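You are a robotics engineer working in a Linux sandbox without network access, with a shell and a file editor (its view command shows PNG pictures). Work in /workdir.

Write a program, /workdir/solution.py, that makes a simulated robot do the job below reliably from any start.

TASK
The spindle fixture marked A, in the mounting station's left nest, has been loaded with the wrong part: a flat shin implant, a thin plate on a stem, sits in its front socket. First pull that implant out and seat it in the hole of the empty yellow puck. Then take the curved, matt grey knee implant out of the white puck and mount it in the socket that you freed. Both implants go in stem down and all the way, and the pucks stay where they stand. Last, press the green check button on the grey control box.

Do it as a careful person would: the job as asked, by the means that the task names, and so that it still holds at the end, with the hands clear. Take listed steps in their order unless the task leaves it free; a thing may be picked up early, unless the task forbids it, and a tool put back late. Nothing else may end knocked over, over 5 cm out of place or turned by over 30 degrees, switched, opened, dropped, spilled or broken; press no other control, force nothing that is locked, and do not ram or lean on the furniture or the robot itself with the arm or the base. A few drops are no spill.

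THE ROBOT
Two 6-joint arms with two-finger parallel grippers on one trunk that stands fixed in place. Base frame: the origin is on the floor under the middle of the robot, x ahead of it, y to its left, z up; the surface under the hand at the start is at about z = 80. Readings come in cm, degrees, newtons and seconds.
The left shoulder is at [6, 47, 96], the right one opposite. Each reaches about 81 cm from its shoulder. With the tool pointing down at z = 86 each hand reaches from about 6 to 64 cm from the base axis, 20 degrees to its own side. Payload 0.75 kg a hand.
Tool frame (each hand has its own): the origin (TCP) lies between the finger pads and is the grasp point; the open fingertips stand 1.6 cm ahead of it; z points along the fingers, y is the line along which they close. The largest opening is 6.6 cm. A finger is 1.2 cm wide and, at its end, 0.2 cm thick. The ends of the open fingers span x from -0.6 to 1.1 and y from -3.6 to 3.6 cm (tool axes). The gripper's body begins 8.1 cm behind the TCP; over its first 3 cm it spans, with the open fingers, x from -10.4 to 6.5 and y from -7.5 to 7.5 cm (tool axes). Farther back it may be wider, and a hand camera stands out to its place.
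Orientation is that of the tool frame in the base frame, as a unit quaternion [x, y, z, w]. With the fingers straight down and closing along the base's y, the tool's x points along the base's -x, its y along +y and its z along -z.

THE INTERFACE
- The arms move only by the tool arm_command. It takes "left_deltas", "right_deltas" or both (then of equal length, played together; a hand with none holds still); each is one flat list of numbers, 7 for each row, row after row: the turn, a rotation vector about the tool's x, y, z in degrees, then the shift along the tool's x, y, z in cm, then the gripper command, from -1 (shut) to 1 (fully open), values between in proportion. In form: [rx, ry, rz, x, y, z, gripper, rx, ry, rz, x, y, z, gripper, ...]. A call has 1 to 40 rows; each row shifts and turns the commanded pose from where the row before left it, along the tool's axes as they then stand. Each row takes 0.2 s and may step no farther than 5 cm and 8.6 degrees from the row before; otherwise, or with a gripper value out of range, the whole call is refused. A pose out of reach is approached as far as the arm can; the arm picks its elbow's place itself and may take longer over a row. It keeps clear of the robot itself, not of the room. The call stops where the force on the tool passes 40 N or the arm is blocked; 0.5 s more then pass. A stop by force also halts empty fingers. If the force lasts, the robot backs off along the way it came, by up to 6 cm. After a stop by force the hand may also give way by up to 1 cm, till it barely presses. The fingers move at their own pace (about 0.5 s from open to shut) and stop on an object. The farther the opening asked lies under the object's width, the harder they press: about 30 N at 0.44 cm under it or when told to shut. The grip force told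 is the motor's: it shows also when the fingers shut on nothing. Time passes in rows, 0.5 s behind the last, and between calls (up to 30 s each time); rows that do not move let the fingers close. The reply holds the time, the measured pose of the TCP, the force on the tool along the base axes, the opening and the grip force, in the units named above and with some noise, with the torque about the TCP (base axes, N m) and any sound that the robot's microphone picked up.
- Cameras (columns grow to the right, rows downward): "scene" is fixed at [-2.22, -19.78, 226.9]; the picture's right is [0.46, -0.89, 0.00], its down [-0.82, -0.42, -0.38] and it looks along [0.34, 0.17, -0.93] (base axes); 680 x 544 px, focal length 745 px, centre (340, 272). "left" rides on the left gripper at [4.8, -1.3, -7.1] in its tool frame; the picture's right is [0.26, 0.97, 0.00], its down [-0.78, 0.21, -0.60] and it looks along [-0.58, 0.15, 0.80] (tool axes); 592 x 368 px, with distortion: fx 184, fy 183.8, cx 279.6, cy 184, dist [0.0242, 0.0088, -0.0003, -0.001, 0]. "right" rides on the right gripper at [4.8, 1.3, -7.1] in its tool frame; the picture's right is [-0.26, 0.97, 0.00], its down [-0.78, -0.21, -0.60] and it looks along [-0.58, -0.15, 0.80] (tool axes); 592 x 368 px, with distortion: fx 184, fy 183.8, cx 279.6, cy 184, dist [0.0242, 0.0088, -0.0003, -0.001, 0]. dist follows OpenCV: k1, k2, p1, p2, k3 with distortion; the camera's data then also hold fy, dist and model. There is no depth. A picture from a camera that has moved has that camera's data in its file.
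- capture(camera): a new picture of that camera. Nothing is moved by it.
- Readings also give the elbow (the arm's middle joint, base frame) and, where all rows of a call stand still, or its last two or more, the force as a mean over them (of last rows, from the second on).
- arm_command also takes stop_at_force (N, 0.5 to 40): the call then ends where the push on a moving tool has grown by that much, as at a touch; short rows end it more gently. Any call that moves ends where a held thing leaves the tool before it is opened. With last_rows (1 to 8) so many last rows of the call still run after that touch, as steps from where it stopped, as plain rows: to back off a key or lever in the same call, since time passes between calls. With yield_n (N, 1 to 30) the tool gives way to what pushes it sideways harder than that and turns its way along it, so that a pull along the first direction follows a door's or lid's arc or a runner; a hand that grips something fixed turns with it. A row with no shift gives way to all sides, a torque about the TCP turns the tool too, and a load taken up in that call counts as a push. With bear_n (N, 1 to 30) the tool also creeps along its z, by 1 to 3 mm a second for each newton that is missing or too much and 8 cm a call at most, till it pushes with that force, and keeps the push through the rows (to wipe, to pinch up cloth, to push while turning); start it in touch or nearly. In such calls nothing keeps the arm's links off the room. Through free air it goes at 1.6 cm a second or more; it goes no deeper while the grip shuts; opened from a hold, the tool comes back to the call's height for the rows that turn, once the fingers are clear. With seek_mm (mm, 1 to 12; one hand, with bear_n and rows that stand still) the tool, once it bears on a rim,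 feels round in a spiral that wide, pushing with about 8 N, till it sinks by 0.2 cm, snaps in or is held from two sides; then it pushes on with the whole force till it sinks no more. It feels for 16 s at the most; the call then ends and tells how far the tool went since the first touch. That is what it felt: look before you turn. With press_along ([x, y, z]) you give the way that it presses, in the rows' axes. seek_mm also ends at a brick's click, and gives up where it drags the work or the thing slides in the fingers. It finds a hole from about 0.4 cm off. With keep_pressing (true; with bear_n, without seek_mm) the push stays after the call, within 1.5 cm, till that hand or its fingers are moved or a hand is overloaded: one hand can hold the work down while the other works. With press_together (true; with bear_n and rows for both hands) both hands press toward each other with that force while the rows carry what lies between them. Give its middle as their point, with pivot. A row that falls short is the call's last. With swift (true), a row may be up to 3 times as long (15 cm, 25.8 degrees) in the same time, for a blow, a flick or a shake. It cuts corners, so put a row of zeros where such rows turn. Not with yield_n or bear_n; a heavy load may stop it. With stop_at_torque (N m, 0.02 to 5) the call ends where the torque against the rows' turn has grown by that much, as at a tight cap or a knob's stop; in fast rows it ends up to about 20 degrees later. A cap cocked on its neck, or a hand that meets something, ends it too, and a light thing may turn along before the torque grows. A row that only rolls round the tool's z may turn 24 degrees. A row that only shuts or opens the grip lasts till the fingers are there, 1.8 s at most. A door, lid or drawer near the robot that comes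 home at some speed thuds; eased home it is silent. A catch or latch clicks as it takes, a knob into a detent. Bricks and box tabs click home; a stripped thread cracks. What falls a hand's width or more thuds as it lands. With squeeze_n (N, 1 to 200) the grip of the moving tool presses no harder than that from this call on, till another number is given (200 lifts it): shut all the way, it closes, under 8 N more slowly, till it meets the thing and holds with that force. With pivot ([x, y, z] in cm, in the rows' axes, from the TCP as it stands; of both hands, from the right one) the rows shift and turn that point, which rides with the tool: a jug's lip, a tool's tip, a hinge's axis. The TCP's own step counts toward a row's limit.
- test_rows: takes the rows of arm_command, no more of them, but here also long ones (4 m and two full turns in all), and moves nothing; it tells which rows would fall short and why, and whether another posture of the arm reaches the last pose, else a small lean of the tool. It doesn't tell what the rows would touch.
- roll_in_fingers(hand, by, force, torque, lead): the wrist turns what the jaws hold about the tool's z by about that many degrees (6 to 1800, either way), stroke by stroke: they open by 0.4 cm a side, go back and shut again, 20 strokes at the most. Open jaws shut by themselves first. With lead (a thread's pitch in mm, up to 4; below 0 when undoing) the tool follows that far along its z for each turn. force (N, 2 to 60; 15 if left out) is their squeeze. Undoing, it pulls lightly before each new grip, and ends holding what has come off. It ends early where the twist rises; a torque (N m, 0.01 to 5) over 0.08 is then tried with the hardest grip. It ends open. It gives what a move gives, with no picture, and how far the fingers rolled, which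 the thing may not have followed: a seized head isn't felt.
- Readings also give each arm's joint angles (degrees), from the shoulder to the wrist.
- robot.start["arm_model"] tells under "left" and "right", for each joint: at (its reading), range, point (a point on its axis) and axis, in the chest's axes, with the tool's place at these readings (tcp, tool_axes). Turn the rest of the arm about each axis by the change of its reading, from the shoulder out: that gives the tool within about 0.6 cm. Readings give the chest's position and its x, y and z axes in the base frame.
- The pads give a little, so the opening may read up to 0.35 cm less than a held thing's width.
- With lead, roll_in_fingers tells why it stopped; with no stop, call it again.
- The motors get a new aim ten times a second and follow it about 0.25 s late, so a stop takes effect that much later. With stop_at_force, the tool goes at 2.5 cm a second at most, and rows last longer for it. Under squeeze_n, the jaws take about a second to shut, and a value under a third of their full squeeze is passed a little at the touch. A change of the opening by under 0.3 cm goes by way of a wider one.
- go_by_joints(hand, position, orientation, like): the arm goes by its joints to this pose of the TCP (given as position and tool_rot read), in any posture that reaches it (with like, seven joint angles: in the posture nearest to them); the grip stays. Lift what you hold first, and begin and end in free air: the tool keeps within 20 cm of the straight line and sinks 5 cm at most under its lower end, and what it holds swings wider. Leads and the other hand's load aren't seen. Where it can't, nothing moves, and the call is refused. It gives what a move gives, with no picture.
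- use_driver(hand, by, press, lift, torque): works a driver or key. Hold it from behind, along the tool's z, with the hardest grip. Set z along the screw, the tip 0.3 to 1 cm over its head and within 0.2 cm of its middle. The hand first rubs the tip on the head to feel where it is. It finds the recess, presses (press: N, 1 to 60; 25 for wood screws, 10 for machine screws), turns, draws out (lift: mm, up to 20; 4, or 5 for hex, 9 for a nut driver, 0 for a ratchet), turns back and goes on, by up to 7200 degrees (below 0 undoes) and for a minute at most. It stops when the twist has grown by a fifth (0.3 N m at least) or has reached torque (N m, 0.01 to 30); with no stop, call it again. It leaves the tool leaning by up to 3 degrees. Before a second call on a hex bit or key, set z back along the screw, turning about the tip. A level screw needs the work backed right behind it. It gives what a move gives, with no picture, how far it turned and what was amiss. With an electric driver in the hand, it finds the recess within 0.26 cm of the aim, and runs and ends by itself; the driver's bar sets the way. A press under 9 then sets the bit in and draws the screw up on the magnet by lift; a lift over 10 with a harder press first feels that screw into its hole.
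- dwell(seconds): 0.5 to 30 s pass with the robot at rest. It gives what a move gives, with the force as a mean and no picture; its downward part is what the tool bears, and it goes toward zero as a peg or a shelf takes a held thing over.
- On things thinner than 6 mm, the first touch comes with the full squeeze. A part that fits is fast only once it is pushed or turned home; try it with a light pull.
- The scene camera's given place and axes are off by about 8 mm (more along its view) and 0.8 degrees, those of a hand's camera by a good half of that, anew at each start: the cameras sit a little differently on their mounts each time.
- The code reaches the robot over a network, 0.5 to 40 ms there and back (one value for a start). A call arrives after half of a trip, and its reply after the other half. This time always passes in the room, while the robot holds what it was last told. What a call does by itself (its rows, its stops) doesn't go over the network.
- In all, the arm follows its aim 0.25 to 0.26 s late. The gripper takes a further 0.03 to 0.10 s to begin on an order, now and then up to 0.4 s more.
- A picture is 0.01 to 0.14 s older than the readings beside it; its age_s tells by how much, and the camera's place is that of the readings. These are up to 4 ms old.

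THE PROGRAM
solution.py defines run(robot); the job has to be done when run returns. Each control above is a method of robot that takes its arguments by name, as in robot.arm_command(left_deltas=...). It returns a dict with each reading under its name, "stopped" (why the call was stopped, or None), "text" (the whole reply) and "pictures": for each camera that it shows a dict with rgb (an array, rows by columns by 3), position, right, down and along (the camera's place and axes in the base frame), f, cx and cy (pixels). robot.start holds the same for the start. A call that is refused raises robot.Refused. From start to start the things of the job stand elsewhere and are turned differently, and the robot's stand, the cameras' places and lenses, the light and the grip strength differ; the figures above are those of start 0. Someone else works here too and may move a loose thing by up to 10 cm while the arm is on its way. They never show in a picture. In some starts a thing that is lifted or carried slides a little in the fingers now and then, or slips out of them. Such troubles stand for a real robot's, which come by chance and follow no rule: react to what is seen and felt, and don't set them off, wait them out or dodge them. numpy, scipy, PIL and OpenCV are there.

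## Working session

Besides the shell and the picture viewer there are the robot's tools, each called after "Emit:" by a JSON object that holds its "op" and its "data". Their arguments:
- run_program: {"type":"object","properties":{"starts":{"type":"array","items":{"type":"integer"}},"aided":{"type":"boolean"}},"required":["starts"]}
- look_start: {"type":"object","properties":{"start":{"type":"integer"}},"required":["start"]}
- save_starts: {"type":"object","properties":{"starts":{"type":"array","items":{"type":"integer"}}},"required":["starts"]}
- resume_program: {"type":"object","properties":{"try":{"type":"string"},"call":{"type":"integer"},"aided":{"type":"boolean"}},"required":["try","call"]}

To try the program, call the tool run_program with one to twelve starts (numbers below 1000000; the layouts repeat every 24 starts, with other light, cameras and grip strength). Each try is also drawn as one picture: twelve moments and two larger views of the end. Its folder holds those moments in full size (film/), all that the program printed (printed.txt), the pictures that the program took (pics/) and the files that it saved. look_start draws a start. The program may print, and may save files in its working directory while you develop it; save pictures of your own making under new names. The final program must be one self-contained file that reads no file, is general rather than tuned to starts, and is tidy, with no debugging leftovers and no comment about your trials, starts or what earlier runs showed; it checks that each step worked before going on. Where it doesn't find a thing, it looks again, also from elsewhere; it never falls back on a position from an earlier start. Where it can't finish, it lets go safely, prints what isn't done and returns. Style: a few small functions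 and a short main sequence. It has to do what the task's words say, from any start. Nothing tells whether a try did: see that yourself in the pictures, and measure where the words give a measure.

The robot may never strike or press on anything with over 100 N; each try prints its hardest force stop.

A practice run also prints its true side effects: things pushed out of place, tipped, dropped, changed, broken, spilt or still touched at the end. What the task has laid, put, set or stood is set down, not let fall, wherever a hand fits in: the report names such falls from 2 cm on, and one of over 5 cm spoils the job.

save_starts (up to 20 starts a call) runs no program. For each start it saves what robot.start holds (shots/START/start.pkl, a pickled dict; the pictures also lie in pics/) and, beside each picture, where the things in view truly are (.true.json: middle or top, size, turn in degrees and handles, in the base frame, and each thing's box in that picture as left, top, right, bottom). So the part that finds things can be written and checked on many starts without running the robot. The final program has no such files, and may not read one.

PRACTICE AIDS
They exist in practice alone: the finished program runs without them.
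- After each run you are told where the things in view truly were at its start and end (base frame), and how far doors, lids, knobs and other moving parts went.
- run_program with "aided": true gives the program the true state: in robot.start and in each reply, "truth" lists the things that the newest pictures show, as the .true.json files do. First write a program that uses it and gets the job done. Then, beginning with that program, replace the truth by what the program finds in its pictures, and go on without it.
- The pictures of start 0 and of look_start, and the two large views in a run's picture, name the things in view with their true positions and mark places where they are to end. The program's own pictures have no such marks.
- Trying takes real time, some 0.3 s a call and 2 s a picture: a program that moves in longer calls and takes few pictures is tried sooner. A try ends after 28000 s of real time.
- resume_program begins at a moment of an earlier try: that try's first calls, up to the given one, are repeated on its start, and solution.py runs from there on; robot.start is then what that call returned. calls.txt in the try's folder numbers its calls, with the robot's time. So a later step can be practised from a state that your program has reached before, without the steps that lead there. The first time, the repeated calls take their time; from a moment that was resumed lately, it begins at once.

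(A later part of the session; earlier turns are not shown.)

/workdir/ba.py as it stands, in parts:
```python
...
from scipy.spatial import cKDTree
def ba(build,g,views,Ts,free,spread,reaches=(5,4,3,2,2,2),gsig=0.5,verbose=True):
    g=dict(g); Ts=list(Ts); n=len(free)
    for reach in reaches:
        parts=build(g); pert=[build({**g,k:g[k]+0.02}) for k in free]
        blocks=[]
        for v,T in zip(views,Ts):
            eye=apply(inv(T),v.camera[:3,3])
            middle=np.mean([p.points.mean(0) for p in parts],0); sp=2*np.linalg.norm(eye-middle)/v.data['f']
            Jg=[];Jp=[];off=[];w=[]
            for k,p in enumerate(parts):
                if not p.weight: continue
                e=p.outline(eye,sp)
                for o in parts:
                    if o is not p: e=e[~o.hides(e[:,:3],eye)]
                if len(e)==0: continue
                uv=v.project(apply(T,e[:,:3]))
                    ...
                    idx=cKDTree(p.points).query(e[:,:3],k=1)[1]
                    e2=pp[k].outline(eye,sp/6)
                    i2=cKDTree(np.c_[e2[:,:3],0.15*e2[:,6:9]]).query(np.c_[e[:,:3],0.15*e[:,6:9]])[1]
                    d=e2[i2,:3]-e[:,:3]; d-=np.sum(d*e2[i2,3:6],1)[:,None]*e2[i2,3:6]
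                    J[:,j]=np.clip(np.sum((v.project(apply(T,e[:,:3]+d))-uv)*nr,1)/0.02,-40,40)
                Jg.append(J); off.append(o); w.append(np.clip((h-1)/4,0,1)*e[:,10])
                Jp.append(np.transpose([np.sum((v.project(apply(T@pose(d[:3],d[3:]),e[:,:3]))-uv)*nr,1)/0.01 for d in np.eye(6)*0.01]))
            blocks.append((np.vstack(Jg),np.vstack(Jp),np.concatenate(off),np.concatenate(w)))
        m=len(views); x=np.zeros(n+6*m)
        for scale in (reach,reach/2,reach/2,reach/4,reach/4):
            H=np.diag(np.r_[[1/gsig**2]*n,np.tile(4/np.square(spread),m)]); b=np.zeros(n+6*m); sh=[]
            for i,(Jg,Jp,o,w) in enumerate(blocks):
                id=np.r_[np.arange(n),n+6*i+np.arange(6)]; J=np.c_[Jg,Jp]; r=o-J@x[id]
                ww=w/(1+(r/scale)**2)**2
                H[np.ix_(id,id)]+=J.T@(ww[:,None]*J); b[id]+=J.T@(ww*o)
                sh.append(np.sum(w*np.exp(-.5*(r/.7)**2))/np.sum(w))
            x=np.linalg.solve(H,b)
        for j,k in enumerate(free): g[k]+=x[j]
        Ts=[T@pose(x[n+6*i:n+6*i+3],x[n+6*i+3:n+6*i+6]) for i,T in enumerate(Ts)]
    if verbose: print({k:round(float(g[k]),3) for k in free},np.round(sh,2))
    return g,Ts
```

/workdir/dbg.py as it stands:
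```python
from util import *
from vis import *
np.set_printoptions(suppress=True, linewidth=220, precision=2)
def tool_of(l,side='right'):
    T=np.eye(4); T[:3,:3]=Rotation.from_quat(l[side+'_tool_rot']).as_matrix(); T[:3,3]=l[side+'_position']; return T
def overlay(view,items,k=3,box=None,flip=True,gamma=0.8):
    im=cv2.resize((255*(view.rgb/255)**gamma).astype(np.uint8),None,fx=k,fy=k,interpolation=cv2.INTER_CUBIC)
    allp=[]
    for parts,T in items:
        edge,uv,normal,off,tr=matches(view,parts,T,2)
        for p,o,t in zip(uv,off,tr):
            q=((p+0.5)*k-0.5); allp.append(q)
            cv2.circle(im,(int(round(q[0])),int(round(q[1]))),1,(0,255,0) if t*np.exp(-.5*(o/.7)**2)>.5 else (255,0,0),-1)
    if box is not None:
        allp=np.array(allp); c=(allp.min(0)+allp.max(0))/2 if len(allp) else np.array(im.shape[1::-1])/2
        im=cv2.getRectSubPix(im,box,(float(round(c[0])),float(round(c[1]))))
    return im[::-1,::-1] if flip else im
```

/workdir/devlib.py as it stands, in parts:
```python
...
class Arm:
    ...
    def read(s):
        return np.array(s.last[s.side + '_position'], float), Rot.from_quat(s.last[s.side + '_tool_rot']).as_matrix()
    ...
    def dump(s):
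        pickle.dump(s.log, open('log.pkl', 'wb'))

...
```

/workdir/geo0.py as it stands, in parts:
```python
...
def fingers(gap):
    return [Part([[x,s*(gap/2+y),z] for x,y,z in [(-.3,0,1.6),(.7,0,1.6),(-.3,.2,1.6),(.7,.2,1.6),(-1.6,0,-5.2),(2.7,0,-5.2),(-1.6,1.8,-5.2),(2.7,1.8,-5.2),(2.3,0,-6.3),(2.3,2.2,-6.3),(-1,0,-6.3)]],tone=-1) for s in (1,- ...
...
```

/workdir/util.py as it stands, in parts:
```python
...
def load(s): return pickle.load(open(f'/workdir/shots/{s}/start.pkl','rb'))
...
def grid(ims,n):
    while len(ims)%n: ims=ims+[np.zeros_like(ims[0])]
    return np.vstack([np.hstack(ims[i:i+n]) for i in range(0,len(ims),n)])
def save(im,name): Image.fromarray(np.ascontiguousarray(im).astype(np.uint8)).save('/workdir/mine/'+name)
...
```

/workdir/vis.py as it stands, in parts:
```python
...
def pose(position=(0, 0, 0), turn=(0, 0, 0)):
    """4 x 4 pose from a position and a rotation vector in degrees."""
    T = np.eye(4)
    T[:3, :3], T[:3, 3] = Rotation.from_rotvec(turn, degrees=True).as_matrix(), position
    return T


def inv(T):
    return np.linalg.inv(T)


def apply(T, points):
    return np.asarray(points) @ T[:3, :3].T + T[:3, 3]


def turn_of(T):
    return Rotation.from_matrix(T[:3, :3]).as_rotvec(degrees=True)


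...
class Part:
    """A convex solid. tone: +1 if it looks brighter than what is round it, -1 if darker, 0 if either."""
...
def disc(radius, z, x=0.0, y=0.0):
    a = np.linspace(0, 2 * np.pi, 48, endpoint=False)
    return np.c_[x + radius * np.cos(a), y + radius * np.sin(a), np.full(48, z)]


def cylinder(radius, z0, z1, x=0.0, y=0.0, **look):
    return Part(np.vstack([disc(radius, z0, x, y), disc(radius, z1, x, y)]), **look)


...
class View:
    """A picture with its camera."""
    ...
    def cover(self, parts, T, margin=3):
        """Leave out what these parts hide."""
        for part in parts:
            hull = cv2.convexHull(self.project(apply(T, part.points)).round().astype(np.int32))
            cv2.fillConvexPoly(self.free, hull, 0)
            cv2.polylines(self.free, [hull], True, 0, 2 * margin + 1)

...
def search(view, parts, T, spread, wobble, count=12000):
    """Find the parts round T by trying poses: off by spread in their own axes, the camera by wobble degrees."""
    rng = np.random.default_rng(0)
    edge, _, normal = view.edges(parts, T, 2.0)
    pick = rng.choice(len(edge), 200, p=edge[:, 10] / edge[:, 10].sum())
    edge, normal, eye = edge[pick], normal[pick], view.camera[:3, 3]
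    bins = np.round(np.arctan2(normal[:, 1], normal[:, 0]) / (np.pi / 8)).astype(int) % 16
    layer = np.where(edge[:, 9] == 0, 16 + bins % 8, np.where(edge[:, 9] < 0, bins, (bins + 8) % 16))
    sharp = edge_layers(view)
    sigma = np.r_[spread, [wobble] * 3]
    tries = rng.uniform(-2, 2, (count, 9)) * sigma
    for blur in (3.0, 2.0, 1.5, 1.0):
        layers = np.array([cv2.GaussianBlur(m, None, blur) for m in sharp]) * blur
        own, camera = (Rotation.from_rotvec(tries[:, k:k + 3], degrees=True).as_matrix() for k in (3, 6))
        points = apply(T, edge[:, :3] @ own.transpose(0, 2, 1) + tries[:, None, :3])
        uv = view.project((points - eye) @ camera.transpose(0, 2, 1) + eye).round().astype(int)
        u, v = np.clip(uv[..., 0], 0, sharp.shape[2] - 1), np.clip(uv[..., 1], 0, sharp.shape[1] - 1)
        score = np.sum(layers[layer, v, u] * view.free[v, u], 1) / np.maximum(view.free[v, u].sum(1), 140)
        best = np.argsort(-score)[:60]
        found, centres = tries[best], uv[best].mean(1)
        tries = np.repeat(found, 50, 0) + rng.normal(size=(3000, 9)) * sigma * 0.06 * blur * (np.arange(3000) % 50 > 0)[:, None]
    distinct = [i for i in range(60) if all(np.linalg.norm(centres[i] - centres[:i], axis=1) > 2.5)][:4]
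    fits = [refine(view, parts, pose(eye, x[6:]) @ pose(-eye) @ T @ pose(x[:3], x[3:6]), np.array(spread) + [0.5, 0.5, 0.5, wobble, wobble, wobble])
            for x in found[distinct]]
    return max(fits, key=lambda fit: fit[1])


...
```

View /workdir/mine/a.png

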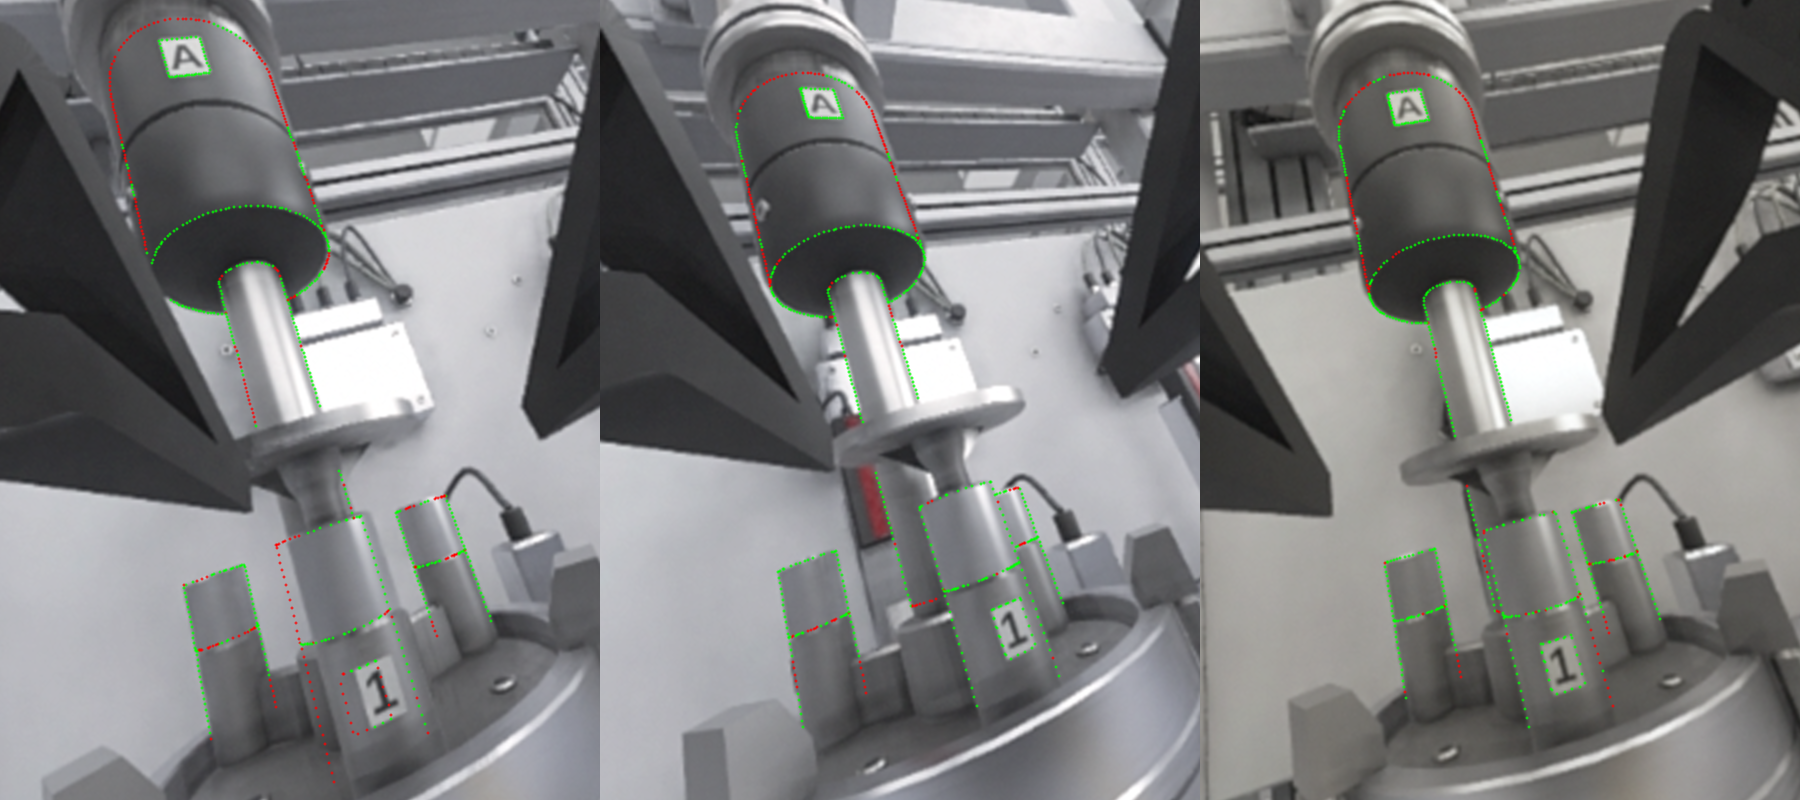

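```bash
cd /workdir; python3 - <<'E'
import re
s=open('vis.py').read()
s=s.replace("found, centres = tries[best], uv[best].mean(1)","found, places = tries[best], uv[best]")
s=s.replace("distinct = [i for i in range(60) if all(np.linalg.norm(centres[i] - centres[:i], axis=1) > 2.5)][:4]","distinct = [0]\n    for i in range(60):\n        if len(distinct) < 6 and np.abs(places[i] - places[distinct]).max((1, 2)).min() > 3:\n            distinct.append(i)")
open('vis.py','w').write(s)
s=open('ba.py').read()
s=s.replace("gsig=0.5,verbose=True):","gsig=0.5,verbose=True,groups=None,anchor=False):\n    groups=list(range(len(views))) if groups is None else groups; m=max(groups)+1; tot=np.zeros(6*m)")
s=s.replace("        parts=build(g); pert=[build({**g,k:g[k]+0.02}) for k in free]\n","        cache={}\n")
s=s.replace("            eye=apply(inv(T),v.camera[:3,3])\n","            ex=getattr(v,'extra',{}); key=str(ex)\n            if key not in cache: cache[key]=build({**g,**ex}),[build({**g,**ex,k:g[k]+0.02}) for k in free]\n            parts,pert=cache[key]\n            eye=apply(inv(T),v.camera[:3,3])\n")
s=s.replace("m=len(views); x=","x=")
s=s.replace("b=np.zeros(n+6*m); sh=[]","b=np.zeros(n+6*m); sh=[]\n            if anchor: b[n:]=-np.diag(H)[n:]*tot")
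s=s.replace("n+6*i+np.arange(6)","n+6*groups[i]+np.arange(6)")
s=s.replace("Ts=[T@pose(x[n+6*i:n+6*i+3],x[n+6*i+3:n+6*i+6]) for i,T in enumerate(Ts)]","tot+=x[n:]; Ts=[T@pose(x[n+6*i:n+6*i+3],x[n+6*i+3:n+6*i+6]) for i,T in zip(groups,Ts)]")
open('ba.py','w').write(s)
E
cat > geo3.py <<'E'
from ba import *
G=dict(xt=-.3,xb=.7,zt=1.6,yt=0,xt2=-1.3,xb2=1.75,yi=0,yo=.2,yo2=1.0,xo2=1.75)
def fing(g):
    P=[]
    for s in (1,-1):
        pts=[(g['xt'],g['yt'],g['zt']),(g['xb'],g['yt'],g['zt']),(g['xt'],g['yo'],g['zt']),(g['xb'],g['yo'],g['zt']),(g['xt2'],g['yi'],-3),(g['xb2'],g['yi'],-3),(g['xt2'],g['yo2'],-3),(g['xb2'],g['yo2'],-3)]
        P.append(Part([[x,s*(g['gap']/2+y),z] for x,y,z in pts],tone=-1))
    return P+[Part([[x,y,z] for x in (-1.5,2) for y in (-6,6) for z in (-2.9,-3.2)],weight=0)]
MOUNT=np.eye(4); MOUNT[:3]=np.transpose([[-0.2553,0.9668,0],[-0.7758,-0.2049,-0.5968],[-0.5770,-0.1524,0.8024],[4.80,1.32,-7.15]])
if __name__=='__main__':
    views=[];Ts=[];groups=[];ms=[]
    for s in range(24):
        d=load(s); v=View(d['pictures']['right']); v.extra=dict(gap=6.6); T=tool_of(d); ms.append(inv(T)@v.camera)
        T0=v.camera@inv(MOUNT)
        T,sh=search(v,fing({**G,**v.extra}),T0,[.25,.25,.25,.1,.1,.1],0.1,4000); x=inv(T0)@T
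        views.append(v);Ts.append(T0@pose(x[:3,3]));groups.append(s)
        if s==0:
            L=pickle.load(open('runs/005_start0/log.pkl','rb'))
            for l in L[5:9]:
                v=View(l['pic']); v.extra=dict(gap=round(l['last']['right_finger_gap'],2)); views.append(v); Ts.append(v.camera@inv(MOUNT)@pose(x[:3,3])); groups.append(0)
    print(np.mean(ms,0).round(4).tolist())
    g=G
    for it in range(3):
        g,Ts=ba(fing,g,views,Ts,['xt','xb','xt2','xb2','yi','yo','yo2'],[1,1,1,.3,.3,.3],groups=groups,anchor=True,reaches=(6,4,3,2))
        X=np.array([np.r_[(MOUNT@inv(v.camera)@T)[:3,3],turn_of(MOUNT@inv(v.camera)@T)] for v,T in zip(views,Ts)])
        print(X[4:].mean(0),X[4:].std(0))
    print(X[:8])
    save(grid([overlay(views[i],[(fing({**g,**views[i].extra}),Ts[i])],3,(900,450)) for i in (0,2,4,9)],2),'a.png')
E
python3 geo3.py
```

```text
[[-0.2561, -0.7758, -0.5767, 4.7989], [0.9667, -0.2056, -0.1527, 1.2671], [-0.0, -0.5966, 0.8026, -7.0963], [0.0, 0.0, 0.0, 1.0]]
{'xt': -0.345, 'xb': 0.656, 'xt2': -1.965, 'xb2': 1.537, 'yi': 0.439, 'yo': 0.121, 'yo2': 2.25} [0.91 0.89 0.89 0.9  0.89 0.87 0.87 0.88 0.87 0.9  0.91 0.9  0.78 0.9  0.88 0.92 0.89 0.86 0.89 0.91 0.89 0.9  0.91 0.89 0.9  0.89 0.89 0.89]
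[ 0.19  0.03 -0.02  0.04  0.   -0.03] [0.29 0.33 0.45 0.11 0.06 0.18]
{'xt': -0.344, 'xb': 0.658, 'xt2': -1.939, 'xb2': 1.546, 'yi': 0.425, 'yo': 0.116, 'yo2': 2.226} [0.92 0.9  0.89 0.9  0.88 0.87 0.88 0.87 0.88 0.89 0.91 0.9  0.79 0.9  0.91 0.91 0.88 0.88 0.91 0.91 0.88 0.9  0.91 0.89 0.89 0.9  0.89 0.89]
[ 0.19  0.03 -0.02  0.07  0.01 -0.03] [0.29 0.33 0.44 0.14 0.11 0.23]
{'xt': -0.345, 'xb': 0.656, 'xt2': -1.935, 'xb2': 1.548, 'yi': 0.421, 'yo': 0.119, 'yo2': 2.216} [0.92 0.89 0.89 0.89 0.87 0.87 0.88 0.87 0.88 0.9  0.91 0.9  0.79 0.9  0.91 0.91 0.88 0.88 0.91 0.91 0.89 0.9  0.91 0.89 0.89 0.9  0.89 0.89]
[ 0.19  0.03 -0.02  0.08  0.01 -0.03] [0.29 0.33 0.44 0.14 0.15 0.24]
[[-0.22 -0.33  0.5   0.36  0.04 -0.28]
 [-0.22 -0.33  0.5   0.36  0.04 -0.28]
 [-0.22 -0.33  0.5   0.36  0.04 -0.28]
 [-0.22 -0.33  0.5   0.36  0.04 -0.28]
 [-0.22 -0.33  0.5   0.36  0.04 -0.28]
 [-0.22  0.43  0.93  0.13 -0.18 -0.11]
 [ 0.48 -0.27 -0.13 -0.02 -0.1   0.38]
 [ 0.45  0.21  0.26  0.05 -0.04 -0.12]]
```

View /workdir/mine/a.png

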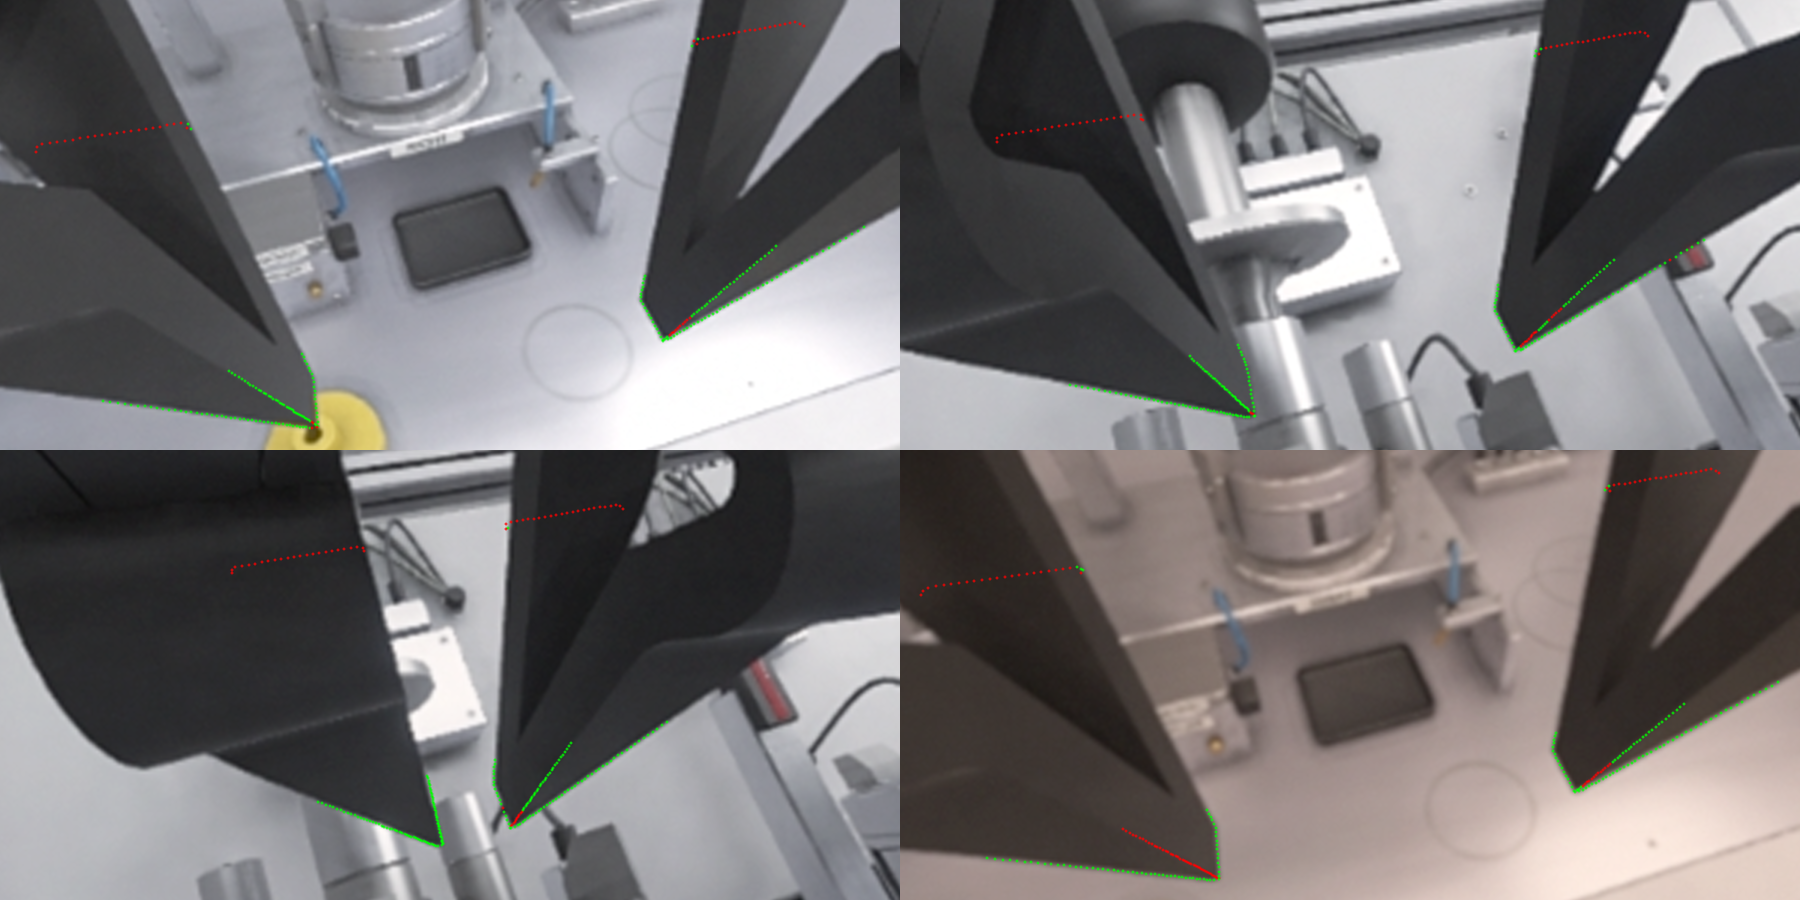

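```bash
cd /workdir; python3 - <<'E'
s=open('geo3.py').read()
s=s.replace("    return P+[Part([[x,y,z] for x in (-1.5,2) for y in (-6,6) for z in (-2.9,-3.2)],weight=0)]","        P.append(Part([[x,s*(g['gap']/2+y),z] for x in (g['xt2']-.05,g['xb2']+.05) for y in (g['yi']-.05,g['yo2']+.05) for z in (-2.95,-3.05)],weight=0))\n    return P")
s=s.replace("G=dict(xt=-.3,xb=.7,zt=1.6,yt=0,xt2=-1.3,xb2=1.75,yi=0,yo=.2,yo2=1.0,xo2=1.75)","G=dict(xt=-.2,xb=.8,zt=1.6,yt=0,xt2=-1.4,xb2=1.8,yi=0.2,yo=.12,yo2=2.0)")
s=s.replace("MOUNT=np.eye(4); MOUNT[:3]=np.transpose([[-0.2553,0.9668,0],[-0.7758,-0.2049,-0.5968],[-0.5770,-0.1524,0.8024],[4.80,1.32,-7.15]])","MOUNT=np.array([[-0.2561, -0.7758, -0.5767, 4.8], [0.9667, -0.2056, -0.1527, 1.27], [-0.0, -0.5966, 0.8026, -7.1], [0.0, 0.0, 0.0, 1.0]])")
s=s.replace("for i in (0,2,4,9)","for i in (0,4)")
open('geo3.py','w').write(s)
E
python3 geo3.py | tail -12
cat > geo4.py <<'E'
from ba import *
from geo0 import fingers
G=dict(r=4.6,h=2.0,rb=1.45,c=0.15,H=4.6,rs=.6, w=3.0,ro=2.85,zc=2.35,zf=1.4,zr=1.4,xc=0,e=.35,xf=2.85,xr=2.85,top=5.2)
def puck(g):
    return [Part(np.vstack([disc(g['r'],-g['H']),disc(g['r'],g['h']-g['H'])])),cylinder(g['rb'],g['h']-g['H'],0,weight=2)]
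def knee(g):
    pts=[]
    for y,k in ((g['w'],g['e']),(g['w']-g['e']*.3,g['e']*.3),(g['w']-g['e'],0)):
        for s in (1,-1):
            for a in np.radians(np.arange(0,181,15)):
                rx=g['xr'] if np.cos(a)>0 else g['xf']
                pts.append([g['xc']+(rx-k)*np.cos(a),s*y,g['zc']+(g['top']-g['zc']-k)*np.sin(a)])
            pts+= [[-g['xf']+.3+k,s*(y-g['cut']),g['zf']+k],[g['xr']-.3-k,s*y,g['zr']+k]]
    return [Part(pts),cylinder(g['rs'],-2.6,3,weight=2)]
G['cut']=.5
if __name__=='__main__':
    views=[];Ts=[]
    for s in (0,1):
        L=pickle.load(open(f'runs/006_start{s}/log.pkl','rb'))
        for i in (16,17,20,24,25,26,27,28,29,30):
            l=L[i]; v=View(l['pic']); v.cover(fingers(6.6),tool_of(l['last']),6)
            T,sh=search(v,puck(G)+knee(G),pose([44,-11,84.6]),[1,1,1,.5,.5,2],3)
            print(s,i,T[:3,3],turn_of(T),round(sh,2))
            views.append(v);Ts.append(T)
    def pk(g):
        k=knee(g); k[0].weight=0; return puck(g)+k
    g,Ts=ba(pk,G,views,Ts,['h','rb','H','rs'],[3,3,3,5,5,.01])
    pickle.dump((g,views,Ts),open('mine/geo4.pkl','wb'))
    save(grid([overlay(views[i],[(puck(g)+knee(g),Ts[i])],3,(450,500)) for i in (1,4,6,9,11,15,17,19)],4),'b.png')
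E
python3 geo4.py
```

```text
{'xt': 0.109, 'xb': 1.106, 'xt2': -1.509, 'xb2': 1.995, 'yi': 0.434, 'yo': 0.144, 'yo2': 2.24} [0.94 0.93 0.93 0.89 0.86 0.93 0.92 0.94 0.94 0.95 0.94 0.93 0.93 0.92 0.94 0.94 0.93 0.92 0.92 0.94 0.93 0.93 0.93 0.94 0.94 0.93 0.93 0.95]
[-0.23  0.01 -0.04 -0.02 -0.    0.01] [0.32 0.33 0.48 0.16 0.2  0.25]
{'xt': 0.165, 'xb': 1.161, 'xt2': -1.451, 'xb2': 2.051, 'yi': 0.432, 'yo': 0.147, 'yo2': 2.238} [0.94 0.93 0.93 0.89 0.86 0.94 0.92 0.94 0.94 0.95 0.94 0.93 0.94 0.93 0.94 0.94 0.93 0.92 0.93 0.94 0.94 0.94 0.93 0.94 0.94 0.93 0.93 0.95]
[-0.29  0.01 -0.04 -0.02 -0.01  0.01] [0.32 0.33 0.48 0.19 0.25 0.27]
[[-0.73 -0.38  0.54  0.25  0.   -0.21]
 [-0.73 -0.38  0.54  0.25  0.   -0.21]
 [-0.73 -0.38  0.54  0.25  0.   -0.21]
 [-0.73 -0.38  0.54  0.25  0.   -0.21]
 [-0.73 -0.38  0.54  0.25  0.   -0.21]
 [-0.73  0.37  0.97  0.03 -0.46 -0.07]
 [-0.04 -0.33 -0.07  0.06 -0.19  0.51]
 [-0.06  0.15  0.31 -0.19 -0.1  -0.15]]
0 16 [45.01 -9.78 85.75] [-3.65 -4.55  5.27] 0.62
0 17 [43.8  -8.55 85.42] [-4.18 -2.88  4.93] 0.62
0 20 [44.   -8.53 85.63] [-3.55 -2.93  6.34] 0.62
0 24 [43.82 -8.55 85.2 ] [-3.92 -2.86  5.86] 0.63
0 25 [44.21 -9.12 85.22] [-4.   -2.88  2.74] 0.58
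0 26 [ 44.87 -10.15  84.99] [-3.54 -4.64  5.55] 0.64
0 27 [ 45.37 -11.41  84.27] [-2.65 -6.38  5.36] 0.69
0 28 [43.11 -8.55 84.6 ] [-3.73 -2.94  4.95] 0.57
0 29 [44.36 -9.29 85.69] [-3.85 -2.71  4.52] 0.68
0 30 [ 44.29 -10.23  86.14] [-4.32 -2.89  4.97] 0.63
1 16 [ 46.16 -12.46  84.62] [-2.73 -2.18 -0.38] 0.66
1 17 [ 46.46 -11.72  85.57] [-2.39 -3.18  0.04] 0.61
1 20 [ 46.39 -11.78  85.59] [-2.05 -3.11 -1.02] 0.63
1 24 [ 46.58 -11.54  85.48] [-2.57 -3.56  0.62] 0.61
1 25 [ 46.35 -11.85  84.72] [-2.82 -2.02  0.78] 0.61
1 26 [ 45.78 -12.07  83.89] [-2.89 -0.87 -0.94] 0.59
1 27 [ 44.71 -11.8   83.61] [-2.59 -0.19  0.84] 0.69
1 28 [ 46.37 -10.79  85.68] [-0.66 -4.07 -0.01] 0.59
1 29 [ 46.   -12.42  85.4 ] [-2.36 -0.9   3.1 ] 0.59
1 30 [ 45.3  -12.55  85.27] [-2.2   0.62 -3.44] 0.6
{'h': 1.773, 'rb': 1.573, 'H': 4.403, 'rs': 0.567} [0.77 0.74 0.78 0.72 0.73 0.85 0.81 0.74 0.73 0.72 0.82 0.74 0.77 0.7  0.79 0.83 0.84 0.75 0.7  0.72]
```

View /workdir/mine/b.png

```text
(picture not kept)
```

```bash
cd /workdir; cat > geo5.py <<'E'
from ba import *
from geo0 import fingers
g0,views,Ts=pickle.load(open('mine/geo4.pkl','rb'))
ANG=[-30,0,30,60,90,120,150,180,210]
G=dict(r=4.6,h=2.0,rb=1.55,c=0.2,H=4.6,rs=.58,cb=.1,e=.35)
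for a in ANG: G[f'r{a}']=2.85; G[f'w{a}']=3.0
G['w210']=2.2; G['w180']=2.8; G['r210']=2.85;G['r-30']=2.7
def puck(g):
    z=g['h']-g['H']
    return [cylinder(g['r'],-g['H'],z-g['c']),Part(np.vstack([disc(g['r']-.02,z-g['c']),disc(g['r']-g['c'],z)])),cylinder(g['rb'],z,0,weight=2)]
def knee(g,weight=1):
    from scipy.interpolate import PchipInterpolator as I
    a=np.arange(-30,211,10); r=I(ANG,[g[f'r{k}'] for k in ANG])(a); w=I(ANG,[g[f'w{k}'] for k in ANG])(a); a=np.radians(a)
    pts=[np.c_[(r-k)*np.cos(a),s*(w-j),2.35+(r-k)*np.sin(a)] for j,k in ((0,g['e']),(.3*g['e'],.3*g['e']),(g['e'],0)) for s in (1,-1)]
    return [Part(np.vstack(pts),weight=weight),cylinder(g['rs'],-2.6,3,weight=2)]
if __name__=='__main__':
    Ts=[T@pose([0,0,.2]) for T in Ts]
    g,Ts=ba(lambda g:puck(g)+knee(g,0),G,views,Ts,['h','rb','H','rs','c'],[3,3,3,5,5,.01],reaches=(4,3,2,2))
    Ts[6]=search(views[6],puck(g)+knee(g),pose([44,-11,84.6]),[1,1,1,.5,.5,2],3)[0]
    g,Ts=ba(lambda g:puck(g)+knee(g),g,views,Ts,[f'{k}{a}' for k in 'rw' for a in ANG]+['e'],[3,3,3,5,5,5],gsig=0.03,reaches=(6,5,4,3,3,2,2))
    for T in Ts: print(T[:3,3],turn_of(T))
    pickle.dump((g,views,Ts),open('mine/geo5.pkl','wb'))
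    save(grid([overlay(views[i],[(puck(g)+knee(g),Ts[i])],3,(450,500)) for i in (1,4,6,9,11,15,17,19)],4),'b.png')
E
time python3 geo5.py
```

```text
{'h': 1.813, 'rb': 1.581, 'H': 4.379, 'rs': 0.568, 'c': 0.144} [0.83 0.85 0.89 0.86 0.89 0.91 0.82 0.89 0.83 0.87 0.87 0.88 0.89 0.84 0.92 0.9  0.85 0.89 0.85 0.86]
{'r-30': 2.652, 'r0': 2.845, 'r30': 2.834, 'r60': 2.811, 'r90': 2.824, 'r120': 2.828, 'r150': 2.856, 'r180': 2.905, 'r210': 2.806, 'w-30': 2.951, 'w0': 2.923, 'w30': 2.986, 'w60': 2.996, 'w90': 3.017, 'w120': 2.997, 'w150': 2.995, 'w180': 2.989, 'w210': 2.165, 'e': 0.394} [0.86 0.81 0.87 0.83 0.88 0.88 0.79 0.87 0.81 0.86 0.86 0.87 0.86 0.81 0.87 0.88 0.79 0.86 0.85 0.84]
[44.98 -9.75 85.92] [-3.73 -3.28  5.97]
[43.9  -8.64 85.46] [-3.67 -2.23  5.5 ]
[44.1  -8.57 85.64] [-3.6  -2.46  5.72]
[43.76 -8.6  85.28] [-3.72 -1.95  5.14]
[44.21 -9.16 85.28] [-3.61 -2.48  6.28]
[ 44.86 -10.13  85.13] [-3.76 -3.33  6.16]
[ 45.35 -11.48  84.19] [-3.89 -3.12  4.67]
[43.1  -8.58 84.68] [-3.91 -2.21  3.58]
[44.33 -9.29 85.77] [-3.5  -1.91  6.26]
[ 44.29 -10.23  86.18] [-3.57 -2.3   5.13]
[ 46.22 -12.47  84.75] [-2.59 -0.65 -1.36]
[ 46.44 -11.75  85.63] [-2.05 -2.5  -1.56]
[ 46.4  -11.78  85.64] [-2.04 -2.32 -0.26]
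[ 46.32 -11.59  85.6 ] [-1.9  -2.63 -3.44]
[ 46.26 -11.89  84.84] [-2.4  -1.44 -1.4 ]
[ 45.76 -12.06  84.05] [-2.89 -0.11 -0.52]
[ 44.77 -11.79  83.55] [-2.6   1.24  0.43]
[ 46.41 -10.79  85.72] [-0.74 -3.3  -0.71]
[ 45.85 -12.25  85.42] [-2.86 -1.    0.95]
[ 45.2  -12.4   85.27] [-2.76  0.43 -0.62]
real	0m10.700s
user	0m9.847s
sys	0m0.779s
```

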